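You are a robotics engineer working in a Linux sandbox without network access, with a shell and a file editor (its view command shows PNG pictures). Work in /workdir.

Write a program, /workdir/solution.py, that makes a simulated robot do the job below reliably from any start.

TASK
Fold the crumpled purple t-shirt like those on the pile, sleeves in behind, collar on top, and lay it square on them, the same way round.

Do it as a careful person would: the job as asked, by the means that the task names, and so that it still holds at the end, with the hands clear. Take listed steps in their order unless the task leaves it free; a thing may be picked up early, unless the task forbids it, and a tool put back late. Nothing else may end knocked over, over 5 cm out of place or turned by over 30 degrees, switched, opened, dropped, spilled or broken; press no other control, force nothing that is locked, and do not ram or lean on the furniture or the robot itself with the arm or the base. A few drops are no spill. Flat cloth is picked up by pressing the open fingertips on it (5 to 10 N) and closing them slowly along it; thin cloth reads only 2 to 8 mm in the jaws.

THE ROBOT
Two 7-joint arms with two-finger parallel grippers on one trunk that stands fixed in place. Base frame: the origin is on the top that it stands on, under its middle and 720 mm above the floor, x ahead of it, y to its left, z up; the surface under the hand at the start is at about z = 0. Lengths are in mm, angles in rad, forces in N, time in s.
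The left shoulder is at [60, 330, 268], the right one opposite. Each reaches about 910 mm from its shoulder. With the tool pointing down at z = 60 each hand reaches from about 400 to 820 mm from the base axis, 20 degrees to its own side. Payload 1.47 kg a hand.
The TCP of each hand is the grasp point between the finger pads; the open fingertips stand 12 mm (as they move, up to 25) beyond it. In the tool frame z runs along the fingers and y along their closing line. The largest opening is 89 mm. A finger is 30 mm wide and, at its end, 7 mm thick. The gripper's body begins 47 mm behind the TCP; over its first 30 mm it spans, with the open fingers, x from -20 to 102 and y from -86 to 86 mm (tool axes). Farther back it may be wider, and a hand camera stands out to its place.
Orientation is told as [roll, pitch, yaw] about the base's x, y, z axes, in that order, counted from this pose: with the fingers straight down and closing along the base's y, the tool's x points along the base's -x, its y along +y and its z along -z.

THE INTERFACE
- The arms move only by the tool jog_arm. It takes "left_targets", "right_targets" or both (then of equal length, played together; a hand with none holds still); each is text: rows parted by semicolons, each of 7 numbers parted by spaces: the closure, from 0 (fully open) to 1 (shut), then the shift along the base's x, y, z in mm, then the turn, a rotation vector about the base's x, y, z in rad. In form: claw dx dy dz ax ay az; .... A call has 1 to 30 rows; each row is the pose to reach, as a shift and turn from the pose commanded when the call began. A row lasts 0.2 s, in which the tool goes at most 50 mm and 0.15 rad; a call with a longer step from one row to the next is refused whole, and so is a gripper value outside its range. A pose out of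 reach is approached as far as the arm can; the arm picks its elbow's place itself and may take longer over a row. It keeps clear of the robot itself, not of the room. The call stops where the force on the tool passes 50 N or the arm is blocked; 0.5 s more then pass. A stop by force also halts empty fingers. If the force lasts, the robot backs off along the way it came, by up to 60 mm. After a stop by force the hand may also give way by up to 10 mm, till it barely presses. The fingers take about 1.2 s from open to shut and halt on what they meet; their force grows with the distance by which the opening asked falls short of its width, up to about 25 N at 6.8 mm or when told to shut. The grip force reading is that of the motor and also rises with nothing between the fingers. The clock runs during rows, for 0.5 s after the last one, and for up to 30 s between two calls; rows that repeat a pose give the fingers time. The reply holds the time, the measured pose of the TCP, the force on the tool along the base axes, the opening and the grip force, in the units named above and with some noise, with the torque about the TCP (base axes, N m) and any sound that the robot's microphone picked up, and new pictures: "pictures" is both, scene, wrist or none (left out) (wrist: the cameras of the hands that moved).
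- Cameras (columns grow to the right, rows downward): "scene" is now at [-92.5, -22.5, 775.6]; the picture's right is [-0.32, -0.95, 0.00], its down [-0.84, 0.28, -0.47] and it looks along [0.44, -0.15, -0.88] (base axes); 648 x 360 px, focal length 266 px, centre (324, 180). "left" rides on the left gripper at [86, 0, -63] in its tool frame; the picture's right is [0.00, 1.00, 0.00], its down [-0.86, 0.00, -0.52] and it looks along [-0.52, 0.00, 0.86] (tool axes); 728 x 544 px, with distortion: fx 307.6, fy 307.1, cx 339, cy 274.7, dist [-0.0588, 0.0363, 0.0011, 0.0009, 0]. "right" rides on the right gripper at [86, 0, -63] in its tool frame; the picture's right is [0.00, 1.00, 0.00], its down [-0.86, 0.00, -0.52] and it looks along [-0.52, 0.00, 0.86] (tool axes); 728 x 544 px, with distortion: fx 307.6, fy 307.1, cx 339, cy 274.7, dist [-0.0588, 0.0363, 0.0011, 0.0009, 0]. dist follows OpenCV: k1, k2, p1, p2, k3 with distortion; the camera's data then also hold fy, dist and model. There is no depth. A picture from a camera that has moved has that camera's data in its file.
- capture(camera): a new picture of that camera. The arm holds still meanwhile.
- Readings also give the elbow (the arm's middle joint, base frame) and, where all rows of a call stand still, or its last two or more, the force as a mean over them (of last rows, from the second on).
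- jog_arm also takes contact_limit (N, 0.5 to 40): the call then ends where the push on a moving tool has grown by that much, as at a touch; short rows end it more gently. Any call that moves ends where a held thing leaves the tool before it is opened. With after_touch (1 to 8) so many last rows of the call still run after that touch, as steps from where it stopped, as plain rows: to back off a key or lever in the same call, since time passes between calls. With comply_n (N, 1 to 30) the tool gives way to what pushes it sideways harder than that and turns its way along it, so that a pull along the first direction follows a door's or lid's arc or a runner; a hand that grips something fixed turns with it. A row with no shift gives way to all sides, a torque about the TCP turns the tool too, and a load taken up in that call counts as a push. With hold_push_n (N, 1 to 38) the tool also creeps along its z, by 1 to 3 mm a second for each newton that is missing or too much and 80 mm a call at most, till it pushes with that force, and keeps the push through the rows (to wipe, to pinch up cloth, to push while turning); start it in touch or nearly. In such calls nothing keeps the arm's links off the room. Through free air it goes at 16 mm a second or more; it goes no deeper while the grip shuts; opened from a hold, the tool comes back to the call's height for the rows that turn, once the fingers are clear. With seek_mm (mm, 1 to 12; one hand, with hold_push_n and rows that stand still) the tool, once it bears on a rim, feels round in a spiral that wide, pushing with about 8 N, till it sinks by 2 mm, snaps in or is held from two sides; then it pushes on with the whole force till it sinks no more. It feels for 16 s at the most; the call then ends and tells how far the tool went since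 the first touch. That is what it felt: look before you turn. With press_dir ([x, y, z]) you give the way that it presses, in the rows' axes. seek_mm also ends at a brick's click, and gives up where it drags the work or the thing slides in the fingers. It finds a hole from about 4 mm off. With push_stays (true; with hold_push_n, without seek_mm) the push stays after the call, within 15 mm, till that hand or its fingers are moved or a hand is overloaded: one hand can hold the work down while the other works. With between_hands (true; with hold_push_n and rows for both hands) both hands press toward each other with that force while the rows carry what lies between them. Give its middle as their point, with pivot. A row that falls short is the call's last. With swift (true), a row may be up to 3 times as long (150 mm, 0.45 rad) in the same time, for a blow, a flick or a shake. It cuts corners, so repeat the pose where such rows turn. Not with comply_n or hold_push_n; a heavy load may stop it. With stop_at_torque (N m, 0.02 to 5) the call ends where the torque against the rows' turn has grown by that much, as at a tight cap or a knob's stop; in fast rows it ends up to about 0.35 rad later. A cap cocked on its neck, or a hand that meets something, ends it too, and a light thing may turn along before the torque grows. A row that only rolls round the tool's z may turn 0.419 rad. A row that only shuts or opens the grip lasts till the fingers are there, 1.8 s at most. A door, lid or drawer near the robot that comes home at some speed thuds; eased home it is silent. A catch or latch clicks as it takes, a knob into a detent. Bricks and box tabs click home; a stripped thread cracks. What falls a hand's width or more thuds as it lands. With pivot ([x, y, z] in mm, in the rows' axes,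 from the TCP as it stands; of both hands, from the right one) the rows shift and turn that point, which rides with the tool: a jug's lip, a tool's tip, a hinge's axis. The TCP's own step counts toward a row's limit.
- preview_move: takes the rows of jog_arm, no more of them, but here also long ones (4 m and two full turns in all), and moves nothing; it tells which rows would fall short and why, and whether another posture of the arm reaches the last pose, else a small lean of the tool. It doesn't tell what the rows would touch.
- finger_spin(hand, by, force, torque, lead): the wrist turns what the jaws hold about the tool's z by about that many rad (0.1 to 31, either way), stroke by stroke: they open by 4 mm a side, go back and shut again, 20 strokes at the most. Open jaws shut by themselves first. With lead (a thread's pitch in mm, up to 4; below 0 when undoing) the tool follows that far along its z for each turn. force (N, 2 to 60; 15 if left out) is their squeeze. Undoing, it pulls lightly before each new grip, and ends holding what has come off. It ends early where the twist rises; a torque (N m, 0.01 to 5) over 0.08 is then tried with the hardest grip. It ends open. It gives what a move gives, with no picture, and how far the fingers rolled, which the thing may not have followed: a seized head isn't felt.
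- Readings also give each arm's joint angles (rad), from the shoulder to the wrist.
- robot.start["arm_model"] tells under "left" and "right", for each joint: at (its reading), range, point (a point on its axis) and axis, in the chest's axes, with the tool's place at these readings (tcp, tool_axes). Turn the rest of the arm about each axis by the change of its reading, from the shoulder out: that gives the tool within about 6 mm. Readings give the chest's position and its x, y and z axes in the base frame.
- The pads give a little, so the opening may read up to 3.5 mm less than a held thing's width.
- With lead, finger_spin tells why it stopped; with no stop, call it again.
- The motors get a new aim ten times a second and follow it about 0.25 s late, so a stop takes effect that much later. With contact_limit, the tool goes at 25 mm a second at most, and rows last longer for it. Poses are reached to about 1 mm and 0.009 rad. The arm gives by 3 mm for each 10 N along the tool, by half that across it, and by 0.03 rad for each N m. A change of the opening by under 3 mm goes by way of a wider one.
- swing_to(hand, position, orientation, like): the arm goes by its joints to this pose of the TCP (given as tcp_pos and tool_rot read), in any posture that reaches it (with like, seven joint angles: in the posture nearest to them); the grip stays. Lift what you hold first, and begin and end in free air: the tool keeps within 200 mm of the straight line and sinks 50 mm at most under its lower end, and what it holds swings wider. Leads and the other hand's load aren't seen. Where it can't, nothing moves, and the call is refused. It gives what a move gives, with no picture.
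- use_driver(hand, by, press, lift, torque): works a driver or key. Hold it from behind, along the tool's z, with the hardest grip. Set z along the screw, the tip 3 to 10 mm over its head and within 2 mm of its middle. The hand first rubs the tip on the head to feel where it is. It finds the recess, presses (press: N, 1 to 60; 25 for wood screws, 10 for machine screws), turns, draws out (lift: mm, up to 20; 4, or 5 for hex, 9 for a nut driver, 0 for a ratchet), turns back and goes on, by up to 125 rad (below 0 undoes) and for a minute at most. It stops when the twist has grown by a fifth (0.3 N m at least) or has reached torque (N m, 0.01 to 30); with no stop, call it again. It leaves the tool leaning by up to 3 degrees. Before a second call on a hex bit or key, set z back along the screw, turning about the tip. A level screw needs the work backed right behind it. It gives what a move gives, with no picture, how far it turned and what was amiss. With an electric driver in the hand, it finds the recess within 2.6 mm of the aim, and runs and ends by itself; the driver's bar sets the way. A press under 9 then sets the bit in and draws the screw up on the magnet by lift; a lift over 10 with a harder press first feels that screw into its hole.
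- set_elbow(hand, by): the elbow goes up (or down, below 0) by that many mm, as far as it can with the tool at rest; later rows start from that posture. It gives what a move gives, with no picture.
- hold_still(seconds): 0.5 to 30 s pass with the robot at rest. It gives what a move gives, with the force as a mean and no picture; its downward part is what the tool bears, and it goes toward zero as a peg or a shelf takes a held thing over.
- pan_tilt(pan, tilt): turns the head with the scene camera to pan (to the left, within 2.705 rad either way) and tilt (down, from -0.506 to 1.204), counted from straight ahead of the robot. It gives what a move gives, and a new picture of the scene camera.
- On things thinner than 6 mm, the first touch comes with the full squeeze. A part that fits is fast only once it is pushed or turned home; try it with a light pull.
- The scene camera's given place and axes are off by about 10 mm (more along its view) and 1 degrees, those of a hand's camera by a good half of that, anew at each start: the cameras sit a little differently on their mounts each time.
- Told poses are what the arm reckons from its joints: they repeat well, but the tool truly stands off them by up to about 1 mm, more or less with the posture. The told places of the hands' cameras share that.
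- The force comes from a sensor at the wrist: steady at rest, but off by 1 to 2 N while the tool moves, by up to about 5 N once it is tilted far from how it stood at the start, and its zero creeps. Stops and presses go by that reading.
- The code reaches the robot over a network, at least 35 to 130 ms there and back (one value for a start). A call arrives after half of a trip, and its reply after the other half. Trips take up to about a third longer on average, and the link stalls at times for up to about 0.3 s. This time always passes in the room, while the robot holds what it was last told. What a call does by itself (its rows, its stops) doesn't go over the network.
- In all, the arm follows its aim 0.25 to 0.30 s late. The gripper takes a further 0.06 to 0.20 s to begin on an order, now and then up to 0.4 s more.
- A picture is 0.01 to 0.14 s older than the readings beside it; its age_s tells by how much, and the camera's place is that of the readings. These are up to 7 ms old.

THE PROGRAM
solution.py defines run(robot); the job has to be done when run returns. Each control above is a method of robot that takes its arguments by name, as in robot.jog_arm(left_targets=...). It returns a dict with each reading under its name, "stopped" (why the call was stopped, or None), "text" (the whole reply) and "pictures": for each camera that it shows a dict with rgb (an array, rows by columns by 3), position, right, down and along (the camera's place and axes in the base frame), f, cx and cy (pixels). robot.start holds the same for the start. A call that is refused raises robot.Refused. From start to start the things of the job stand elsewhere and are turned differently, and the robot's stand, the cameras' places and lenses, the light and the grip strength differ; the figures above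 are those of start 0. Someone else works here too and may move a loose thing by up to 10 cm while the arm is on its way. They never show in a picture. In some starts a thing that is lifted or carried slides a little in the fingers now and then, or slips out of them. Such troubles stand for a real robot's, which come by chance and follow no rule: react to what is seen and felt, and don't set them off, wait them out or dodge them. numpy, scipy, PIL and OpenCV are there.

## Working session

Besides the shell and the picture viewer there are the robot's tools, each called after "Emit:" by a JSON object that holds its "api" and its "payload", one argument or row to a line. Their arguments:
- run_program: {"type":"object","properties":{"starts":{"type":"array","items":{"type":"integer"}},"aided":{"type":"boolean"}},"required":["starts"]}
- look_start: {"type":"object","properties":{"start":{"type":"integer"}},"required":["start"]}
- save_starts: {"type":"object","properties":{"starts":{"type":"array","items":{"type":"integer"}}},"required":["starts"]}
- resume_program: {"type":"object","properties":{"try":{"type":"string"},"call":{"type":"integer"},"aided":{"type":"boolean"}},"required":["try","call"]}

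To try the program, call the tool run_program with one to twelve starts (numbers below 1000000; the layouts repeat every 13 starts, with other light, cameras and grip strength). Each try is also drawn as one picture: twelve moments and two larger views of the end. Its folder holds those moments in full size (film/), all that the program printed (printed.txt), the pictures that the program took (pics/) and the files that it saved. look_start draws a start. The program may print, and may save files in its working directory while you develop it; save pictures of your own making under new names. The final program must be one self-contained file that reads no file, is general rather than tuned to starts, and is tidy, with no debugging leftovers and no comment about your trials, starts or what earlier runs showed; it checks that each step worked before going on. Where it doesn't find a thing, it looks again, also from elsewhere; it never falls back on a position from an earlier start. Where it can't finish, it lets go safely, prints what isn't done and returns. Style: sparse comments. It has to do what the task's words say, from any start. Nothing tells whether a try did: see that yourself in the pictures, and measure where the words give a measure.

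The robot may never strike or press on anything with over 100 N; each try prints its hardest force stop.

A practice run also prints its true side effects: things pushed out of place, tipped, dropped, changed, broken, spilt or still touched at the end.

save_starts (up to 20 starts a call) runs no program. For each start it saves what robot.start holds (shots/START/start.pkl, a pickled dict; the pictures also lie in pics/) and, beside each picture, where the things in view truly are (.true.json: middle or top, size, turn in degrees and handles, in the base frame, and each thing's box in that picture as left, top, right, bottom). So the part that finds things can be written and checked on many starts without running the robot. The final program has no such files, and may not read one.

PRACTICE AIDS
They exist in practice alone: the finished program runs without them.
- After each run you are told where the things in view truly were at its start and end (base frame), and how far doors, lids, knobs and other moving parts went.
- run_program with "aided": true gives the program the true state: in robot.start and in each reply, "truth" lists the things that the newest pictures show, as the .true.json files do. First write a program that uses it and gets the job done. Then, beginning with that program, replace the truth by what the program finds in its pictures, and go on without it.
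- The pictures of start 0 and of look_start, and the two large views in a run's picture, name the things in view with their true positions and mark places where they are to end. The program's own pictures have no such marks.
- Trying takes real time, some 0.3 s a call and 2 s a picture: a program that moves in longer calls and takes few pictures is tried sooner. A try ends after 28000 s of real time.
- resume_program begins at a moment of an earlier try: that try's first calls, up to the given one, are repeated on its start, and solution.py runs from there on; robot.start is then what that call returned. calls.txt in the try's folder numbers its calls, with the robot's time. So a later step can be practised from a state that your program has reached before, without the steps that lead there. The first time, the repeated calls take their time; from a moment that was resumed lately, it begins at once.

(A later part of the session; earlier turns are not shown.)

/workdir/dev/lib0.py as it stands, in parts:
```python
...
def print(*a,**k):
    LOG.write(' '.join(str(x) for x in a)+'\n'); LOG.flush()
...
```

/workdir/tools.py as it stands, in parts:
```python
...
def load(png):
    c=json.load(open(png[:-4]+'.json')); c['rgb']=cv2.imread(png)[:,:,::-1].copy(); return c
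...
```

```bash
cd /workdir; grep RES runs/007_start4/log.txt runs/007_start17/log.txt | cut -d: -f2;  grep -h ">>" runs/007_start*/log.txt | cut -c1-300 | head -12; grep -B7 RES runs/007_start30/log.txt | grep "^#" | cut -c1-150
```

```text
RES 0 [355.2  67.3 243.9] [355.5 -67.3 242.9] stopped in row 14 (left hand)
RES 45 [357.1  68.6 245. ] [347.9 -62.  246.3] stopped in row 14 (left hand)
RES 90 [355.5 101.2 246.5] [ 355.3 -100.1  247.4] stopped in row 10 (left hand)
RES 135 [356.1  59.  246.6] [361.  -68.7 249.4] None 24
RES 180 [352.8  76.2 246.5] [353.1 -69.2 247.1] None 24
RES 225 [353.8  55.  248.2] [350.7 -46.8 247.8] None 24
RES 270 [354.   54.6 247.8] [353.6 -49.8 248.8] None 24
RES 315 [349.7  54.5 249.8] [350.1 -55.2 249.3] stopped in row 14 (left hand)
RES 0 [355.4  48.8 249.1] [356.7 -45.3 248.5] stopped in row 15 (left hand)
RES 45 [356.3  40.  251.8] [348.8 -37.6 249.1] None 23
RES 90 [359.7  67.5 252.1] [357.2 -65.6 251.6] stopped in row 14 (left hand)
RES 135 [354.8  40.6 250.8] [357.4 -41.2 248.8] None 23
RES 180 [358.1  49.7 248.5] [355.9 -48.8 247.9] stopped in row 14 (left hand)
RES 225 [351.6  34.4 250.4] [353.3 -35.9 248.5] None 23
RES 270 [350.1  29.9 249.8] [350.3 -29.9 249.9] None 23
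RES 315 [352.9  34.  251. ] [349.3 -34.3 248.5] None 23
   >> stops so far: 1, the hardest at 52 N
   >> stops so far: 1, the hardest at 52 N
   >> stops so far: 1, the hardest at 52 N
   >> stops so far: 1, the hardest at 52 N
   >> stops so far: 1, the hardest at 52 N
   >> stops so far: 1, the hardest at 52 N
   >> stops so far: 2, the hardest at 62 N
   >> stops so far: 2, the hardest at 62 N
   >> stops so far: 2, the hardest at 62 N
   >> stops so far: 2, the hardest at 62 N
   >> stops so far: 2, the hardest at 62 N
   >> stops so far: 2, the hardest at 62 N
#5 jog_arm real 4 t=13.9 L [320.7, 6.3, 246.0] g43.9 F[-0.3, -0.8, -0.2] R [181.3, 5.0, 253.6] g44.9 F[-0.6, 0.4, 1.2] stopped in row 28 (left hand): 
#6 jog_arm real 1 t=15.7 L [501.2, 150.2, 250.3] g43.9 F[-0.5, 0.0, -0.2] R [199.1, -150.6, 248.4] g44.9 F[0.6, 0.4, 0.5] 
#10 jog_arm real 3 t=28.8 L [288.1, 0.4, 251.1] g42.2 F[19.5, -4.5, 0.0] R [190.5, 3.2, 249.1] g43.5 F[-19.1, 5.2, 0.2] 
#11 jog_arm real 2 t=31.6 L [491.3, 148.8, 249.9] g43.9 F[-0.2, -0.1, -0.1] R [209.7, -152.7, 250.4] g44.9 F[0.2, 0.5, 0.1] 
#15 jog_arm real 3 t=44.0 L [311.7, 4.7, 249.2] g37.7 F[2.8, 0.6, 0.7] R [180.5, 2.3, 247.7] g44.9 F[-2.7, -0.4, -0.4] stopped in row 27 (left hand): 
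#16 jog_arm real 1 t=46.0 L [500.8, 150.8, 249.9] g43.9 F[-0.1, 0.0, 0.1] R [199.9, -149.3, 250.2] g44.9 F[0.2, 0.5, 0.6] 
#20 jog_arm real 3 t=57.2 L [290.5, 0.3, 250.9] g42.8 F[19.7, -4.1, -0.5] R [191.8, 3.2, 250.5] g42.5 F[-19.6, 4.9, 1.0] 
#21 jog_arm real 1 t=59.0 L [490.1, 150.2, 249.7] g43.9 F[-0.4, -0.1, 0.2] R [207.9, -153.3, 249.9] g44.9 F[0.2, 0.2, 0.1] 
#25 jog_arm real 3 t=70.5 L [322.6, 4.2, 251.9] g43.9 F[-0.9, -0.7, 0.2] R [182.9, 1.8, 245.8] g44.9 F[0.4, 0.2, -0.3] stopped in row 28 (left hand): 
#26 jog_arm real 1 t=72.5 L [502.2, 151.0, 249.9] g43.9 F[-0.1, 0.0, -0.1] R [199.4, -149.2, 250.7] g44.9 F[0.2, 0.3, -0.1] 
#30 jog_arm real 3 t=84.1 L [289.2, 0.0, 251.1] g41.5 F[22.6, -2.0, 0.5] R [191.2, 4.0, 249.2] g43.5 F[-22.4, 2.7, -0.3] 
#31 jog_arm real 1 t=86.7 L [489.5, 149.2, 249.0] g43.9 F[-0.1, 0.3, 0.2] R [209.0, -153.3, 251.3] g44.9 F[0.0, 0.3, 0.2] 
#35 jog_arm real 3 t=98.9 L [315.2, 7.3, 251.3] g43.5 F[4.3, 0.9, -1.7] R [182.9, 4.1, 249.6] g38.4 F[-4.2, -0.6, 1.6] stopped in row 28 (right hand):
#36 jog_arm real 1 t=101.6 L [498.9, 147.7, 250.4] g43.9 F[0.0, 0.6, 0.0] R [200.3, -150.0, 249.6] g43.9 F[0.1, 0.4, 0.2] 
#40 jog_arm real 2 t=113.8 L [350.4, 0.1, 249.6] g43.9 F[-0.1, -0.1, -0.1] R [200.1, -1.3, 250.1] g43.9 F[0.2, 0.5, 0.4] 
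#41 jog_arm real 1 t=115.5 L [499.5, 150.6, 249.9] g43.9 F[-0.1, -0.1, 0.1] R [200.1, -149.6, 250.3] g43.9 F[0.1, 0.5, 0.2] 
```

```bash
cd /workdir; cat > dev/kin.py <<'E'
def cross(a, b):
    return np.stack([a[..., 1] * b[..., 2] - a[..., 2] * b[..., 1], a[..., 2] * b[..., 0] - a[..., 0] * b[..., 2],
                     a[..., 0] * b[..., 1] - a[..., 1] * b[..., 0]], -1)


def skew(a):
    return np.array([[0, -a[2], a[1]], [a[2], 0, -a[0]], [-a[1], a[0], 0]])


class Chain:
    """Kinematics of one arm, for many postures at once."""

    def __init__(self, model, chest):
        self.at = np.array(model['at'])
        self.low, self.high = np.array(model['range']).T
        self.point = np.array(model['point']) + chest
        self.axis = np.array([a / np.linalg.norm(a) for a in np.array(model['axis'])])
        self.tcp = np.array(model['tcp']) + chest
        self.tool = Rot.from_matrix(np.array(model['tool_axes']).T).as_matrix()
        self.k = np.array([skew(a) for a in self.axis])

    def forward(self, q):
        d = (q - self.at)[..., None, None]
        turns = np.eye(3) + np.sin(d) * self.k + (1 - np.cos(d)) * (self.k @ self.k)
        rot, at = np.broadcast_to(np.eye(3), (len(q), 3, 3)), np.zeros((len(q), 3))
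        points, axes, last = [], [], np.zeros(3)
        for j in range(7):
            at = at + rot @ (self.point[j] - last)
            last = self.point[j]
            points.append(at)
            axes.append(rot @ self.axis[j])
            rot = rot @ turns[:, j]
        return at + rot @ (self.tcp - last), rot @ self.tool, np.stack(points, 1), np.stack(axes, 1)

    def solve(self, q, pos, rot, steps=3, w=np.ones(7), rest=None, pull=0):
        for _ in range(steps):
            p, r, points, axes = self.forward(q)
            err = np.concatenate([(pos - p) / 300, Rot.from_matrix(rot @ r.transpose(0, 2, 1)).as_rotvec()], 1)
            jac = np.concatenate([cross(axes, p[:, None] - points) / 300, axes], 2)
            inv = (jac*w[:,None]) @ np.linalg.inv(jac.transpose(0, 2, 1) @ (jac*w[:,None]) + 1e-3 * np.eye(6))
            dq = (inv @ err[..., None])[..., 0]
            if pull:
                z=(rest(q) if callable(rest) else rest-q)*pull
                dq=dq+z-(inv@(jac.transpose(0,2,1)@z[...,None]))[...,0]
            q = np.clip(q + dq / np.maximum(1, np.abs(dq).max(1, keepdims=True) / 0.4), self.low, self.high)
        return q
E
cat > t1.py <<'E'
import numpy as np, pickle, re, ast
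from scipy.spatial.transform import Rotation as Rot
exec(open('dev/kin.py').read())
np.set_printoptions(precision=2,suppress=True,linewidth=160)
s=pickle.load(open('shots/17/start.pkl','rb'))
c=Chain(s['arm_model']['left'],np.array(s['chest position']))
Q=np.array([ast.literal_eval(l[5:l.index(']')+1]) for l in open('runs/006_start17/log.txt') if l.startswith('   q')])[1:]
P,R,_,_=c.forward(Q)
print(P[:3])
def sim(**k):
    q=Q[:-1].copy(); rv=Rot.from_matrix(R[1:]@R[:-1].transpose(0,2,1)).as_rotvec()
    for t in np.linspace(0,1,21)[1:]:
        q=c.solve(q,P[:-1]+(P[1:]-P[:-1])*t,Rot.from_rotvec(rv*t).as_matrix()@R[:-1],2,**k)
    return q
e=sim()-Q[1:]; print('minnorm',np.abs(e).mean(0),np.abs(e).max(0))
print('hold q3',np.abs(Q[1:]-Q[:-1]).mean(0))
mid=(c.low+c.high)/2
for pull in(0.005,0.02,0.05):
  for nm,rest in(('mid',mid),('start',c.at),('q30',lambda q:-q*np.array([0,0,1,0,0,0,0])),('mid6',lambda q:(mid-q)*np.array([1,1,1,1,1,1,0]))):
    e=sim(rest=rest,pull=pull)-Q[1:]; print(pull,nm,np.abs(e).mean(0),np.abs(e).max(0))
for w in([1,1,1,1,1,1,10],[1,1,1,1,3,3,3],[.3,.3,1,1,1,1,1],[1,1,.3,1,1,1,1]):
    e=sim(w=np.array(w))-Q[1:]; print(w,np.abs(e).mean(0),np.abs(e).max(0))
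E
python3 t1.py
```

```text
[[350.2  249.4  249.85]
 [456.39 -23.08 135.18]
 [525.36 393.32 319.93]]
minnorm [0.07 0.06 0.05 0.05 0.03 0.03 0.02] [2.12 1.6  1.55 1.77 0.89 1.35 0.42]
hold q3 [0.23 0.66 0.24 0.68 0.22 0.34 0.79]
0.005 mid [0.11 0.05 0.09 0.04 0.05 0.04 0.05] [0.39 1.6  0.5  1.77 0.4  1.36 0.21]
0.005 start [0.11 0.05 0.08 0.04 0.05 0.04 0.05] [0.4  1.6  0.5  1.77 0.42 1.36 0.27]
0.005 q30 [0.04 0.04 0.04 0.04 0.03 0.03 0.02] [0.4  1.6  0.62 1.77 0.45 1.36 0.22]
0.005 mid6 [0.11 0.05 0.1  0.04 0.06 0.04 0.05] [0.39 1.6  0.51 1.77 0.4  1.36 0.2 ]
0.02 mid [0.31 0.08 0.27 0.05 0.12 0.06 0.12] [0.85 1.6  0.71 1.77 0.43 1.37 0.55]
0.02 start [0.28 0.08 0.21 0.05 0.11 0.06 0.13] [1.1  1.6  0.75 1.77 0.41 1.36 0.75]
0.02 q30 [0.09 0.05 0.09 0.04 0.05 0.04 0.04] [0.38 1.6  0.58 1.77 0.42 1.36 0.18]
0.02 mid6 [0.31 0.08 0.28 0.05 0.13 0.06 0.12] [0.8  1.6  0.64 1.77 0.48 1.37 0.42]
0.05 mid [0.48 0.09 0.43 0.05 0.19 0.06 0.17] [1.21 1.6  1.04 1.77 0.64 1.37 0.79]
0.05 start [0.43 0.09 0.34 0.05 0.17 0.07 0.19] [1.62 1.6  1.2  1.77 0.58 1.36 1.15]
0.05 q30 [0.18 0.06 0.17 0.04 0.09 0.05 0.07] [0.58 1.6  0.46 1.77 0.3  1.37 0.25]
0.05 mid6 [0.48 0.09 0.45 0.05 0.2  0.06 0.18] [1.17 1.6  0.99 1.77 0.69 1.37 0.7 ]
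[1, 1, 1, 1, 1, 1, 10] [0.12 0.05 0.1  0.04 0.06 0.04 0.06] [0.65 1.6  0.69 1.77 0.52 1.35 0.51]
[1, 1, 1, 1, 3, 3, 3] [0.08 0.05 0.07 0.04 0.05 0.04 0.04] [0.49 1.6  0.72 1.77 0.73 1.32 0.42]
[0.3, 0.3, 1, 1, 1, 1, 1] [0.11 0.05 0.11 0.04 0.06 0.04 0.04] [0.4  1.6  0.7  1.77 0.51 1.35 0.3 ]
[1, 1, 0.3, 1, 1, 1, 1] [0.13 0.05 0.11 0.04 0.06 0.04 0.05] [0.48 1.6  0.6  1.77 0.72 1.32 0.41]
```

```bash
cd /workdir; ls; ls dev runs; cat dev/lib0.py dev/pre.py dev/kin.py tools.py mont.py
```

```text
dev
mont.py
pics
runs
shots
solution.py
start0
t1.py
tools.py
v
dev:
e1.py
e2.py
e3.py
e4.py
kin.py
lib0.py
pre.py

runs:
002_start0
003_start0
003_start1
003_start4
003_start6
004_start12
004_start17
004_start25
004_start38
004_start4
004_start51
005_start103
005_start116
005_start12
005_start129
005_start25
005_start38
005_start51
005_start64
005_start77
005_start90
006_start17
006_start4
007_start17
007_start30
007_start4
import numpy as np, time, os, re
from scipy.spatial.transform import Rotation as Rot
LOG=open('log.txt','w')
def print(*a,**k):
    LOG.write(' '.join(str(x) for x in a)+'\n'); LOG.flush()
np.set_printoptions(precision=1,suppress=True,linewidth=160)
R0=np.diag([-1.,1,-1])
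def rpy(r,p,y): return Rot.from_euler('xyz',[r,p,y]).as_matrix()@R0
def frame(z,x):
    z=np.array(z,float); z/=np.linalg.norm(z); x=np.array(x,float); x-=z*(x@z); x/=np.linalg.norm(x)
    return np.stack([x,np.cross(z,x),z],1)
V=lambda *a: np.array(a,float)
class Bot:
    def __init__(s,robot):
        s.r=robot; s.last=robot.start; s.t0=time.time()
        s.claw={h:(0. if robot.start[h+'_finger_gap']>80 else 1. if robot.start[h+'_finger_gap']<20 else 1-robot.start[h+'_finger_gap']/89) for h in('left','right')}
        s.pics=dict(robot.start.get('pictures',{})); s.truth=robot.start.get('truth'); s.n=0
    def call(s,name,**k):
        t=time.time(); r=getattr(s.r,name)(**k); s.n+=1
        if 'left_tcp_pos' in r: s.last=r
        s.pics.update(r.get('pictures') or {})
        if r.get('truth'): s.truth=r['truth']
        l=s.last
        print(f"#{s.n} {name} real {time.time()-t:.0f} t={l['time']}",*[f"{h[0].upper()} {l[h+'_tcp_pos']} g{l[h+'_finger_gap']} F{l[h+'_wrist_force']}" for h in('left','right')],r.get('stopped') or '',flush=True)
        extra=[x for x in r['text'].split('\n') if not re.match(r'(time|(left|right)_(tcp|tool|wrist|ft|finger|grip|joint|elbow|mean)|chest|head pan|stopped in|(left|right) joints allow)',x)]
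        if extra: print('   >>',' | '.join(extra))
        print('   q',l['left_joint angles'],l['right_joint angles'])
        return r
    def snap(s,name,*cams):
        import cv2,json
        for c in cams:
            p=s.pics[c]; cv2.imwrite(f'{name}_{c}.png',p['rgb'][:,:,::-1]); json.dump({k:np.asarray(v).tolist() for k,v in p.items() if k!='rgb'},open(f'{name}_{c}.json','w'))
    def pos(s,h): return V(*s.last[h+'_tcp_pos'])
    def rot(s,h): return rpy(*s.last[h+'_tool_rot'])
    def shirt(s):
        return [t for t in s.truth if t['name']=='purple t-shirt'][0]
    def show(s):
        try: t=s.shirt(); print('   truth',{k:t[k] for k in('own_corners','neck','lies_open','top_z','corners')})
        except Exception: pass
    def move(s,step=45.,turn=0.14,hold=0,**k):
        paths={h:k.pop(h) for h in('left','right') if h in k}
        paths={h:(p if isinstance(p,list) else [p]) for h,p in paths.items()}
        cur={h:(s.pos(h),s.rot(h),s.claw[h]) for h in paths}
        seq={h:[] for h in paths}
        for i in range(max(len(p) for p in paths.values())):
            goal={}; n=1
            for h,p in paths.items():
                w=p[min(i,len(p)-1)]; w=tuple(w)+(None,)*(3-len(w))
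                goal[h]=tuple(c if a is None else a for a,c in zip(w,cur[h]))
                n=max(n,int(np.ceil(np.linalg.norm(goal[h][0]-cur[h][0])/step)),int(np.ceil(Rot.from_matrix(goal[h][1]@cur[h][1].T).magnitude()/turn)))
            for h in paths:
                a,b=cur[h],goal[h]; rv=Rot.from_matrix(b[1]@a[1].T).as_rotvec()
                for j in range(1,n+1):
                    seq[h].append((a[0]+(b[0]-a[0])*j/n,Rot.from_rotvec(rv*j/n).as_matrix()@a[1],b[2]))
                cur[h]=b
        for h in paths: seq[h]+=[seq[h][-1]]*hold
        return s.play(seq,**k)
    def play(s,seq,pictures=None,**k):
        base={h:(s.pos(h),s.rot(h)) for h in seq}
        N=len(next(iter(seq.values())))
        for i in range(0,N,30):
            a={}
            for h in seq:
                p0,r0=base[h]; part=seq[h][i:i+30]
                a[h+'_targets']=';'.join(' '.join(f'{v:.4f}' for v in [c,*(p-p0),*Rot.from_matrix(r@r0.T).as_rotvec()]) for p,r,c in part)
                base[h]=part[-1][:2]; s.claw[h]=part[-1][2]
            if pictures and i+30>=N: a['pictures']=pictures
            r=s.call('jog_arm',**a,**k)
            if r['stopped']: break
        return r
def pinch(b,pts,open_=0.5,push=6):
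    b.move(**{h:[(V(p[0],p[1],80),R,open_),(V(p[0],p[1],28),)] for h,(p,R) in pts.items()})
    b.play({h:[(b.pos(h),b.rot(h),c) for c in np.linspace(open_,1,4)[1:].tolist()+[1]] for h in pts},hold_push_n=push)
def yaw(a): return rpy(0,0,np.radians(a))
def prefix(b,Y=150):
    t=b.shirt(); c=V(*t['own_corners'][3]); m=V(*t['centre'])
    d=(m-c)*[1,1,0]; d/=np.linalg.norm(d)
    p=c+d*5
    b.move(left=(V(400,300,400),rpy(0,0,0)))
    pinch(b,{'right':(p,rpy(0,0,0))},0.6)
    side=frame((0,-1,-0.15),(0,0,1))
    b.move(right=[(V(p[0],p[1],300),),(V(400,0,760),frame((0.8,0.5,-0.3),(0,0,-1)))],left=(V(400,220,260),side,0),step=35,hold=5,pictures='wrist'); b.show()
    q=V(*b.shirt()['own_corners'][1])
    b.move(left=[(q+V(0,90,15),),(q+V(0,0,15),)],step=35); b.show()
    b.move(left=(None,None,1))
    D=545
    RL=frame((0,-0.5,-0.86),(1,0,0)); RR=frame((0,0.5,-0.86),(-1,0,0))
    RL=frame((0,-0.5,-0.86),(-1,0,0))
    Hh=365; x0=200
    b.move(left=[(V(400,Y+150,380),frame((0,-1,-1),(0,-1,1))),(V(x0,Y+D/2,420),RL)],right=[(V(400,Y-120,620),None),(V(x0,Y-D/2,420),RR)],step=40)
    b.move(left=[(V(x0+30,Y+D/2,Hh-40),),(V(x0+Hh+20,Y+D/2,45),)],right=[(V(x0+30,Y-D/2,Hh-40),),(V(x0+Hh+20,Y-D/2,45),)],step=35); b.show()
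    b.move(left=[(None,None,0.5),(V(450,Y+250,250),yaw(0))],right=[(None,None,0.5),(V(450,Y-350,250),yaw(0))])
    b.call('pan_tilt',pan=0.2,tilt=1.05); b.show(); b.snap('a_diag','scene')
def shirt_frame(b):
    t=b.shirt(); N=V(*t['neck'][:2]); H=V(*t['own_corners'][1][:2]); B=V(*t['own_corners'][2][:2])
    M=np.array([[0,-15],[-172,-467],[-267,-117.]]); P=np.array([N,H,B])
    A=(P-P.mean(0)).T@(M-M.mean(0)); U,_,W=np.linalg.svd(A); R=U@W
    o=N-R@M[0]
    return o,R
def cross(a, b):
    return np.stack([a[..., 1] * b[..., 2] - a[..., 2] * b[..., 1], a[..., 2] * b[..., 0] - a[..., 0] * b[..., 2],
                     a[..., 0] * b[..., 1] - a[..., 1] * b[..., 0]], -1)


def skew(a):
    return np.array([[0, -a[2], a[1]], [a[2], 0, -a[0]], [-a[1], a[0], 0]])


class Chain:
    """Kinematics of one arm, for many postures at once."""

    def __init__(self, model, chest):
        self.at = np.array(model['at'])
        self.low, self.high = np.array(model['range']).T
        self.point = np.array(model['point']) + chest
        self.axis = np.array([a / np.linalg.norm(a) for a in np.array(model['axis'])])
        self.tcp = np.array(model['tcp']) + chest
        self.tool = Rot.from_matrix(np.array(model['tool_axes']).T).as_matrix()
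        self.k = np.array([skew(a) for a in self.axis])

    def forward(self, q):
        d = (q - self.at)[..., None, None]
        turns = np.eye(3) + np.sin(d) * self.k + (1 - np.cos(d)) * (self.k @ self.k)
        rot, at = np.broadcast_to(np.eye(3), (len(q), 3, 3)), np.zeros((len(q), 3))
        points, axes, last = [], [], np.zeros(3)
        for j in range(7):
            at = at + rot @ (self.point[j] - last)
            last = self.point[j]
            points.append(at)
            axes.append(rot @ self.axis[j])
            rot = rot @ turns[:, j]
        return at + rot @ (self.tcp - last), rot @ self.tool, np.stack(points, 1), np.stack(axes, 1)

    def solve(self, q, pos, rot, steps=3, w=np.ones(7), rest=None, pull=0):
        for _ in range(steps):
            p, r, points, axes = self.forward(q)
            err = np.concatenate([(pos - p) / 300, Rot.from_matrix(rot @ r.transpose(0, 2, 1)).as_rotvec()], 1)
            jac = np.concatenate([cross(axes, p[:, None] - points) / 300, axes], 2)
            inv = (jac*w[:,None]) @ np.linalg.inv(jac.transpose(0, 2, 1) @ (jac*w[:,None]) + 1e-3 * np.eye(6))
            dq = (inv @ err[..., None])[..., 0]
            if pull:
                z=(rest(q) if callable(rest) else rest-q)*pull
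                dq=dq+z-(inv@(jac.transpose(0,2,1)@z[...,None]))[...,0]
            q = np.clip(q + dq / np.maximum(1, np.abs(dq).max(1, keepdims=True) / 0.4), self.low, self.high)
        return q
import numpy as np, cv2, pickle, json
def project(cam,P):
    P=np.asarray(P,float); d=P-np.asarray(cam['position'])
    x=d@np.asarray(cam['right']); y=d@np.asarray(cam['down']); z=d@np.asarray(cam['along'])
    zz=np.maximum(z,1e-6); x=x/zz; y=y/zz
    ok=z>1
    if 'dist' in cam:
        k1,k2,p1,p2,k3=cam['dist']; r2=x*x+y*y; ok&=r2<3
        q=1+k1*r2+k2*r2*r2+k3*r2**3
        x,y=x*q+2*p1*x*y+p2*(r2+2*x*x), y*q+p1*(r2+2*y*y)+2*p2*x*y
    u=cam['f']*x+cam['cx']; v=cam.get('fy',cam['f'])*y+cam['cy']
    return np.stack([np.where(ok,u,-1e4),np.where(ok,v,-1e4)],-1)
def top(cam,x0=-300,x1=900,y0=-700,y1=800,res=2.,z=0):
    xs=np.arange(x1,x0,-res); ys=np.arange(y1,y0,-res)
    X,Y=np.meshgrid(xs,ys,indexing='ij')
    uv=project(cam,np.stack([X,Y,X*0+z],-1)).astype(np.float32)
    return cv2.remap(cam['rgb'],uv[...,0],uv[...,1],cv2.INTER_LINEAR)
def load(png):
    c=json.load(open(png[:-4]+'.json')); c['rgb']=cv2.imread(png)[:,:,::-1].copy(); return c
def grid(ims,n):
    h=max(i.shape[0] for i in ims); w=max(i.shape[1] for i in ims)
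    ims=[cv2.copyMakeBorder(i,0,h-i.shape[0],0,w-i.shape[1],0) for i in ims]
    while len(ims)%n: ims.append(np.zeros_like(ims[0]))
    return np.vstack([np.hstack(ims[i:i+n]) for i in range(0,len(ims),n)])
import sys,glob,os
from tools import *
# mont.py out cols scale glob...
out,n,sc=sys.argv[1],int(sys.argv[2]),float(sys.argv[3])
ims=[]
for g in sys.argv[4:]:
    for f in sorted(glob.glob(g)):
        im=cv2.imread(f)
        if im is None: continue
        im=cv2.resize(im,None,fx=sc,fy=sc,interpolation=cv2.INTER_AREA)
        p=f.split('/'); lab=(p[1].replace('start','s') if len(p)>2 else '')+' '+p[-1][:-4]
        cv2.putText(im,lab,(3,14),0,0.45,(0,0,0),3); cv2.putText(im,lab,(3,14),0,0.45,(0,255,255),1)
        ims.append(im)
cv2.imwrite(out,grid(ims,n)); print(len(ims))
```

View /workdir/start0/pics/000_scene.png

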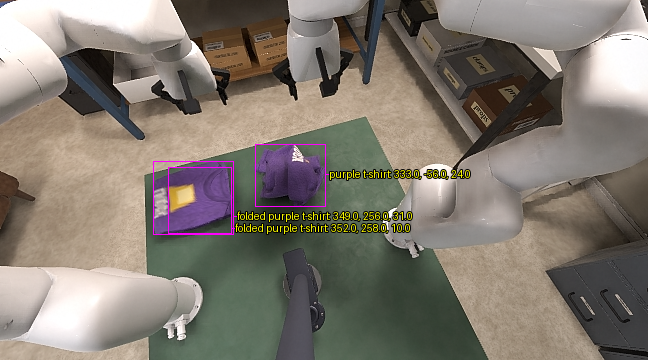

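```bash
cd /workdir; cat dev/e3.py; ls runs/005_start12 runs/005_start25; cut -c1-260 runs/005_start12/log.txt | head -70; python - <<'E'
import pickle
s=pickle.load(open('shots/12/start.pkl','rb'))
import numpy as np
for h in('left','right'):
    m=s['arm_model'][h]
    for k,v in m.items(): print(h,k,np.round(v,2).tolist())
print(s['chest position'])
E
```

```text
def run(robot):
    k=int(os.getcwd().split('start')[-1])//13
    b=Bot(robot); b.show(); Y=150
    prefix(b,Y)
    o,R=shirt_frame(b); print('frame',o,R.round(2),np.linalg.det(R))
    S,ins,par,rot={0:(103,8,0,0),1:(103,25,0,0),2:(103,14,1,0),3:(103,8,0,60),4:(103,25,0,60),5:(148,10,0,0),6:(200,10,0,0),7:(148,14,1,0),8:(125,15,0,60),9:(230,14,1,0)}[k]
    top=np.interp(S,[56,148,267],[0,-39,-117])
    P=sorted([o+R@V(s*S,top-ins) for s in(-1,1)],key=lambda p:-p[1])
    e=P[0]-P[1]; a=np.degrees(np.arctan2(e[1],e[0]))-90
    print('P',P,a)
    aL,aR=(180,-180) if par else (270,-270)
    b.move(left=[(V(420,Y+200,200),yaw(aL/3)),(None,yaw(2*aL/3)),(V(P[0][0]+60,P[0][1]+60,150),yaw(aL+a))],right=[(V(400,Y-250,200),yaw(aR/3)),(None,yaw(2*aR/3)),(V(P[1][0]+60,P[1][1]-60,150),yaw(aR+a))])
    pinch(b,{'left':(P[0],yaw(aL+a)),'right':(P[1],yaw(aR+a))})
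    b.call('capture',camera='left'); b.call('capture',camera='right'); b.snap('b_pinch','left','right')
    D=2*S-4
    b.move(left=[(V(*P[0],150),),(V(300,Y+D/2,530),yaw(aL))],right=[(V(*P[1],150),),(V(300,Y-D/2,530),yaw(aR))],step=35,hold=3); 
    if rot: b.move(left=(None,yaw(aL+rot)),right=(None,yaw(aR-rot)),hold=2)
    b.call('pan_tilt',pan=0.35,tilt=0.75); b.show(); b.snap('c_hang','scene')
    x0=130
    b.move(left=[(V(x0+60,Y+D/2,480),),(V(x0+110,Y+D/2,400),),(V(x0+470,Y+D/2,32),)],right=[(V(x0+60,Y-D/2,480),),(V(x0+110,Y-D/2,400),),(V(x0+470,Y-D/2,32),)],step=35); b.show()
    b.move(left=[(None,None,0.4),(b.pos('left')+V(0,0,60),),(V(500,Y+350,300),yaw(aL))],right=[(None,None,0.4),(b.pos('right')+V(0,0,60),),(V(500,Y-350,300),yaw(aR))])
    b.call('pan_tilt',pan=0.2,tilt=1.05); b.show(); b.snap('d_laid','scene')
runs/005_start12:
a_diag_scene.json
a_diag_scene.png
b_pinch_left.json
b_pinch_left.png
b_pinch_right.json
b_pinch_right.png
c_hang_scene.json
c_hang_scene.png
calls.txt
d_laid_scene.json
d_laid_scene.png
film
film.png
log.txt
pics
printed.txt
solution.py

runs/005_start25:
a_diag_scene.json
a_diag_scene.png
b_pinch_left.json
b_pinch_left.png
b_pinch_right.json
b_pinch_right.png
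c_hang_scene.json
c_hang_scene.png
calls.txt
d_laid_scene.json
d_laid_scene.png
film
film.png
log.txt
pics
printed.txt
solution.py
   truth {'own_corners': [[307.0, -238.0, 1.0], [285.0, -251.0, 2.0], [200.0, -247.0, 1.0], [362.0, -344.0, 1.0]], 'neck': [227.0, -339.0, 2.0], 'lies_open': 0.21, 'top_z': 70.0, 'corners': [[322.0, -177.0, 4.0], [177.0, -189.0, 13.0], [181.0, -376.0, 2.0], [3
#1 jog_arm real 2 t=3.4 L [400.3, 299.1, 400.2] g88.8 F[-0.2, 0.0, 0.1] R [366.0, -525.7, 355.6] g88.8 F[-0.2, 0.0, 0.2] 
#2 jog_arm real 4 t=6.0 L [400.2, 299.2, 400.1] g88.8 F[0.1, 0.1, 0.0] R [357.7, -341.5, 28.4] g35.6 F[-0.1, -0.1, 1.0] 
#3 jog_arm real 65 t=12.9 L [400.2, 299.2, 400.2] g88.8 F[0.1, 0.0, -0.2] R [359.0, -341.9, 27.6] g2.8 F[-0.3, -0.2, 5.7] 
#4 jog_arm real 55 t=20.3 L [399.6, 220.8, 260.0] g88.8 F[0.4, -0.5, 0.2] R [393.8, -40.0, 703.5] g2.8 F[-0.1, 0.4, -0.9] 
#5 jog_arm real 16 t=22.3 L [399.6, 220.7, 260.1] g88.8 F[0.3, -0.6, 0.3] R [398.8, 0.2, 757.2] g2.8 F[-0.2, 0.3, -0.7] 
   truth {'own_corners': [[431.0, -20.0, 371.0], [451.0, -17.0, 208.0], [366.0, 38.0, 230.0], [421.0, 13.0, 748.0]], 'neck': [430.0, -31.0, 471.0], 'lies_open': 0.12, 'top_z': 763.0, 'corners': [[410.0, 105.0, 273.0], [350.0, -21.0, 318.0], [485.0, -74.0, 355.
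#6 jog_arm real 13 t=24.5 L [450.7, -17.7, 222.8] g88.8 F[0.7, -0.5, 0.3] R [398.7, 0.2, 757.3] g2.8 F[-0.1, 0.3, -0.9] 
   truth {'own_corners': [[435.0, -34.0, 372.0], [446.0, -26.0, 209.0], [373.0, -18.0, 233.0], [421.0, 13.0, 748.0]], 'neck': [433.0, -36.0, 472.0], 'lies_open': 0.1, 'top_z': 763.0, 'corners': [[380.0, 39.0, 314.0], [338.0, -50.0, 326.0], [503.0, -56.0, 358.0
#7 jog_arm real 32 t=30.1 L [451.3, -17.4, 222.8] g2.8 F[0.5, -0.5, 0.2] R [398.8, 0.2, 757.3] g2.8 F[-0.4, 0.4, -0.8] 
#8 jog_arm real 42 t=35.0 L [199.8, 422.3, 419.3] g2.8 F[0.3, -1.2, -0.6] R [199.7, -122.4, 420.6] g2.8 F[0.1, 1.0, 0.1] 
#9 jog_arm real 33 t=39.6 L [584.8, 424.3, 46.1] g2.8 F[0.1, -1.3, -0.4] R [585.7, -121.8, 45.6] g2.8 F[-0.2, 0.9, 0.3] 
   truth {'own_corners': [[438.0, 225.0, 2.0], [595.0, 415.0, 29.0], [230.0, 268.0, 11.0], [585.0, -109.0, 22.0]], 'neck': [329.0, 7.0, 2.0], 'lies_open': 0.74, 'top_z': 66.0, 'corners': [[594.0, 420.0, 37.0], [231.0, 281.0, 3.0], [358.0, -46.0, 7.0], [595.0, 
#10 jog_arm real 15 t=43.2 L [450.6, 398.8, 250.0] g43.9 F[-0.2, -0.3, -0.2] R [449.5, -200.4, 248.3] g44.4 F[-0.1, -0.1, 0.1] 
#11 pan_tilt real 2 t=44.8 L [450.7, 398.8, 250.1] g43.9 F[0.1, -0.3, -0.1] R [449.5, -200.4, 248.3] g44.4 F[0.0, 0.0, 0.2] 
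   truth {'own_corners': [[438.0, 225.0, 2.0], [580.0, 432.0, 2.0], [230.0, 268.0, 11.0], [585.0, -111.0, 8.0]], 'neck': [329.0, 7.0, 2.0], 'lies_open': 0.77, 'top_z': 32.0, 'corners': [[585.0, 437.0, 14.0], [231.0, 281.0, 3.0], [357.0, -46.0, 5.0], [596.0, -1
frame [317.5  -2.6] [[ 0.6 -0.8]
 [-0.8 -0.6]] -1.0
P [array([273.2,  94.5]), array([404.7, -64.1])] 39.65348258696639
#12 jog_arm real 2 t=46.7 L [437.7, 379.1, 228.8] g43.9 F[-0.1, 0.0, 0.1] R [432.2, -164.6, 231.4] g44.4 F[0.1, -0.2, 0.1] 
#13 jog_arm real 1 t=47.5 L [432.8, 366.9, 226.1] g43.9 F[0.1, -0.4, 0.0] R [432.9, -165.4, 230.6] g44.4 F[0.2, -0.4, 0.5] 
#14 jog_arm real 3 t=50.7 L [334.3, 198.9, 135.5] g43.9 F[0.5, -0.2, 0.1] R [416.8, -108.3, 145.9] g44.4 F[0.1, 0.0, 0.3] 
#15 jog_arm real 2 t=52.9 L [334.2, 198.9, 130.8] g0.0 F[0.1, 0.1, 0.0] R [417.0, -108.1, 140.2] g0.0 F[0.2, -0.2, 0.3] 
#16 capture real 1 t=52.9 L [334.2, 198.9, 130.8] g0.0 F[0.1, 0.1, 0.0] R [417.0, -108.1, 140.2] g0.0 F[0.2, -0.2, 0.3] 
#17 capture real 1 t=52.9 L [334.2, 198.9, 130.8] g0.0 F[0.1, 0.1, 0.0] R [417.0, -108.1, 140.2] g0.0 F[0.2, -0.2, 0.3] 
#18 jog_arm real 1 t=53.8 L [318.8, 172.7, 135.5] g0.0 F[0.1, -0.3, 0.3] R [416.7, -106.9, 140.4] g0.0 F[0.4, -0.1, 0.5] 
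#19 pan_tilt real 2 t=55.1 L [318.7, 172.7, 135.4] g0.0 F[0.2, 0.0, 0.0] R [416.7, -107.3, 140.4] g0.0 F[0.5, 0.0, 0.6] 
   truth {'own_corners': [[438.0, 225.0, 2.0], [580.0, 432.0, 2.0], [230.0, 268.0, 11.0], [585.0, -111.0, 8.0]], 'neck': [329.0, 7.0, 2.0], 'lies_open': 0.77, 'top_z': 32.0, 'corners': [[585.0, 437.0, 14.0], [231.0, 281.0, 3.0], [357.0, -46.0, 5.0], [596.0, -1
#20 jog_arm real 2 t=55.9 L [308.6, 179.0, 162.0] g0.0 F[0.2, -0.1, 0.0] R [416.8, -107.2, 140.4] g0.0 F[0.4, -0.1, 0.5] 
#21 jog_arm real 1 t=56.7 L [333.4, 179.1, 137.8] g0.0 F[0.5, 0.2, -0.3] R [440.3, -106.6, 115.7] g0.0 F[0.0, -0.1, 0.3] 
   truth {'own_corners': [[438.0, 225.0, 2.0], [580.0, 432.0, 2.0], [230.0, 268.0, 11.0], [585.0, -111.0, 8.0]], 'neck': [329.0, 7.0, 2.0], 'lies_open': 0.77, 'top_z': 32.0, 'corners': [[585.0, 437.0, 14.0], [231.0, 281.0, 3.0], [357.0, -46.0, 5.0], [596.0, -1
#22 jog_arm real 2 t=60.2 L [431.9, 370.6, 257.8] g52.9 F[0.0, -0.2, -0.1] R [482.1, -172.5, 263.4] g53.6 F[0.1, 0.1, 0.2] 
#23 pan_tilt real 2 t=61.5 L [432.4, 370.1, 258.6] g52.9 F[0.2, 0.1, 0.0] R [481.8, -172.2, 263.2] g53.6 F[0.1, 0.1, 0.2] 
   truth {'own_corners': [[438.0, 225.0, 2.0], [580.0, 432.0, 2.0], [230.0, 268.0, 11.0], [585.0, -111.0, 8.0]], 'neck': [329.0, 7.0, 2.0], 'lies_open': 0.77, 'top_z': 32.0, 'corners': [[585.0, 437.0, 14.0], [231.0, 281.0, 3.0], [357.0, -46.0, 5.0], [596.0, -1
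left at [0.85, 0.34, -0.05, 1.52, 0.02, 1.28, -2.34]
left range [[-3.05, 3.05], [-2.02, 2.06], [-3.05, 3.05], [-0.05, 3.16], [-3.05, 3.05], [-1.66, 3.11], [-3.05, 3.05]]
left point [[60.0, 330.0, 0.0], [60.0, 330.0, 0.0], [124.4, 256.4, 276.2], [158.9, 220.9, 258.7], [401.6, -31.8, 234.9], [401.6, -31.8, 234.9], [454.5, -86.5, 138.0]]
left axis [[0.0, 0.0, -1.0], [0.75, 0.66, 0.0], [-0.22, 0.25, -0.94], [0.72, 0.69, 0.02], [-0.67, 0.69, 0.29], [0.72, 0.7, -0.0], [-0.0, 0.0, 1.0]]Traceback (most recent call last):
  File "<stdin>", line 6, in <module>
    return _wrapfunc(a, 'round', decimals=decimals, out=out)
    return _wrapit(obj, method, *args, **kwds)
    result = getattr(arr, method)(*args, **kwds)
numpy._core._exceptions._UFuncOutputCastingError: Cannot cast ufunc 'multiply' output from dtype('float64') to dtype('bool') with casting rule 'same_kind'
```

```bash
cd /workdir; python mont.py v/m.png 2 1.0 'runs/005_start12/*.png' 'runs/005_start25/*_scene.png' | tail -1
```

```text
9
```

View /workdir/v/m.png

```text
read_image /workdir/v/m.png failed: ret.returncode=1, ret.stderr=b'convert: the picture is 2560x5000 pixels; each side may be at most 4096\n'
```

```bash
cd /workdir; python mont.py v/m.png 2 1.0 'runs/005_start12/a_*.png' 'runs/005_start77/[bc]*.png' | tail -1; python - <<'E'
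import pickle
s=pickle.load(open('shots/12/start.pkl','rb'))
print(s['arm_model']['left'].keys()); print({k:v for k,v in s['arm_model']['left'].items() if k not in('at','range','point','axis')})
print(s['arm_model']['right']['range'])
E
```

```text
4
dict_keys(['at', 'range', 'point', 'axis', 'slides', 'tcp', 'tool_axes'])
{'slides': [False, False, False, False, False, False, False], 'tcp': [454.6, -86.6, -11.8], 'tool_axes': [[-1.0, 0.0003, -0.0004], [0.0003, 1.0, -0.001], [0.0004, -0.001, -1.0]]}
[[-3.05433, 3.05433], [-2.02458, 2.05949], [-3.05433, 3.05433], [-0.05236, 3.15905], [-3.05433, 3.05433], [-1.65806, 3.10669], [-3.05433, 3.05433]]
```

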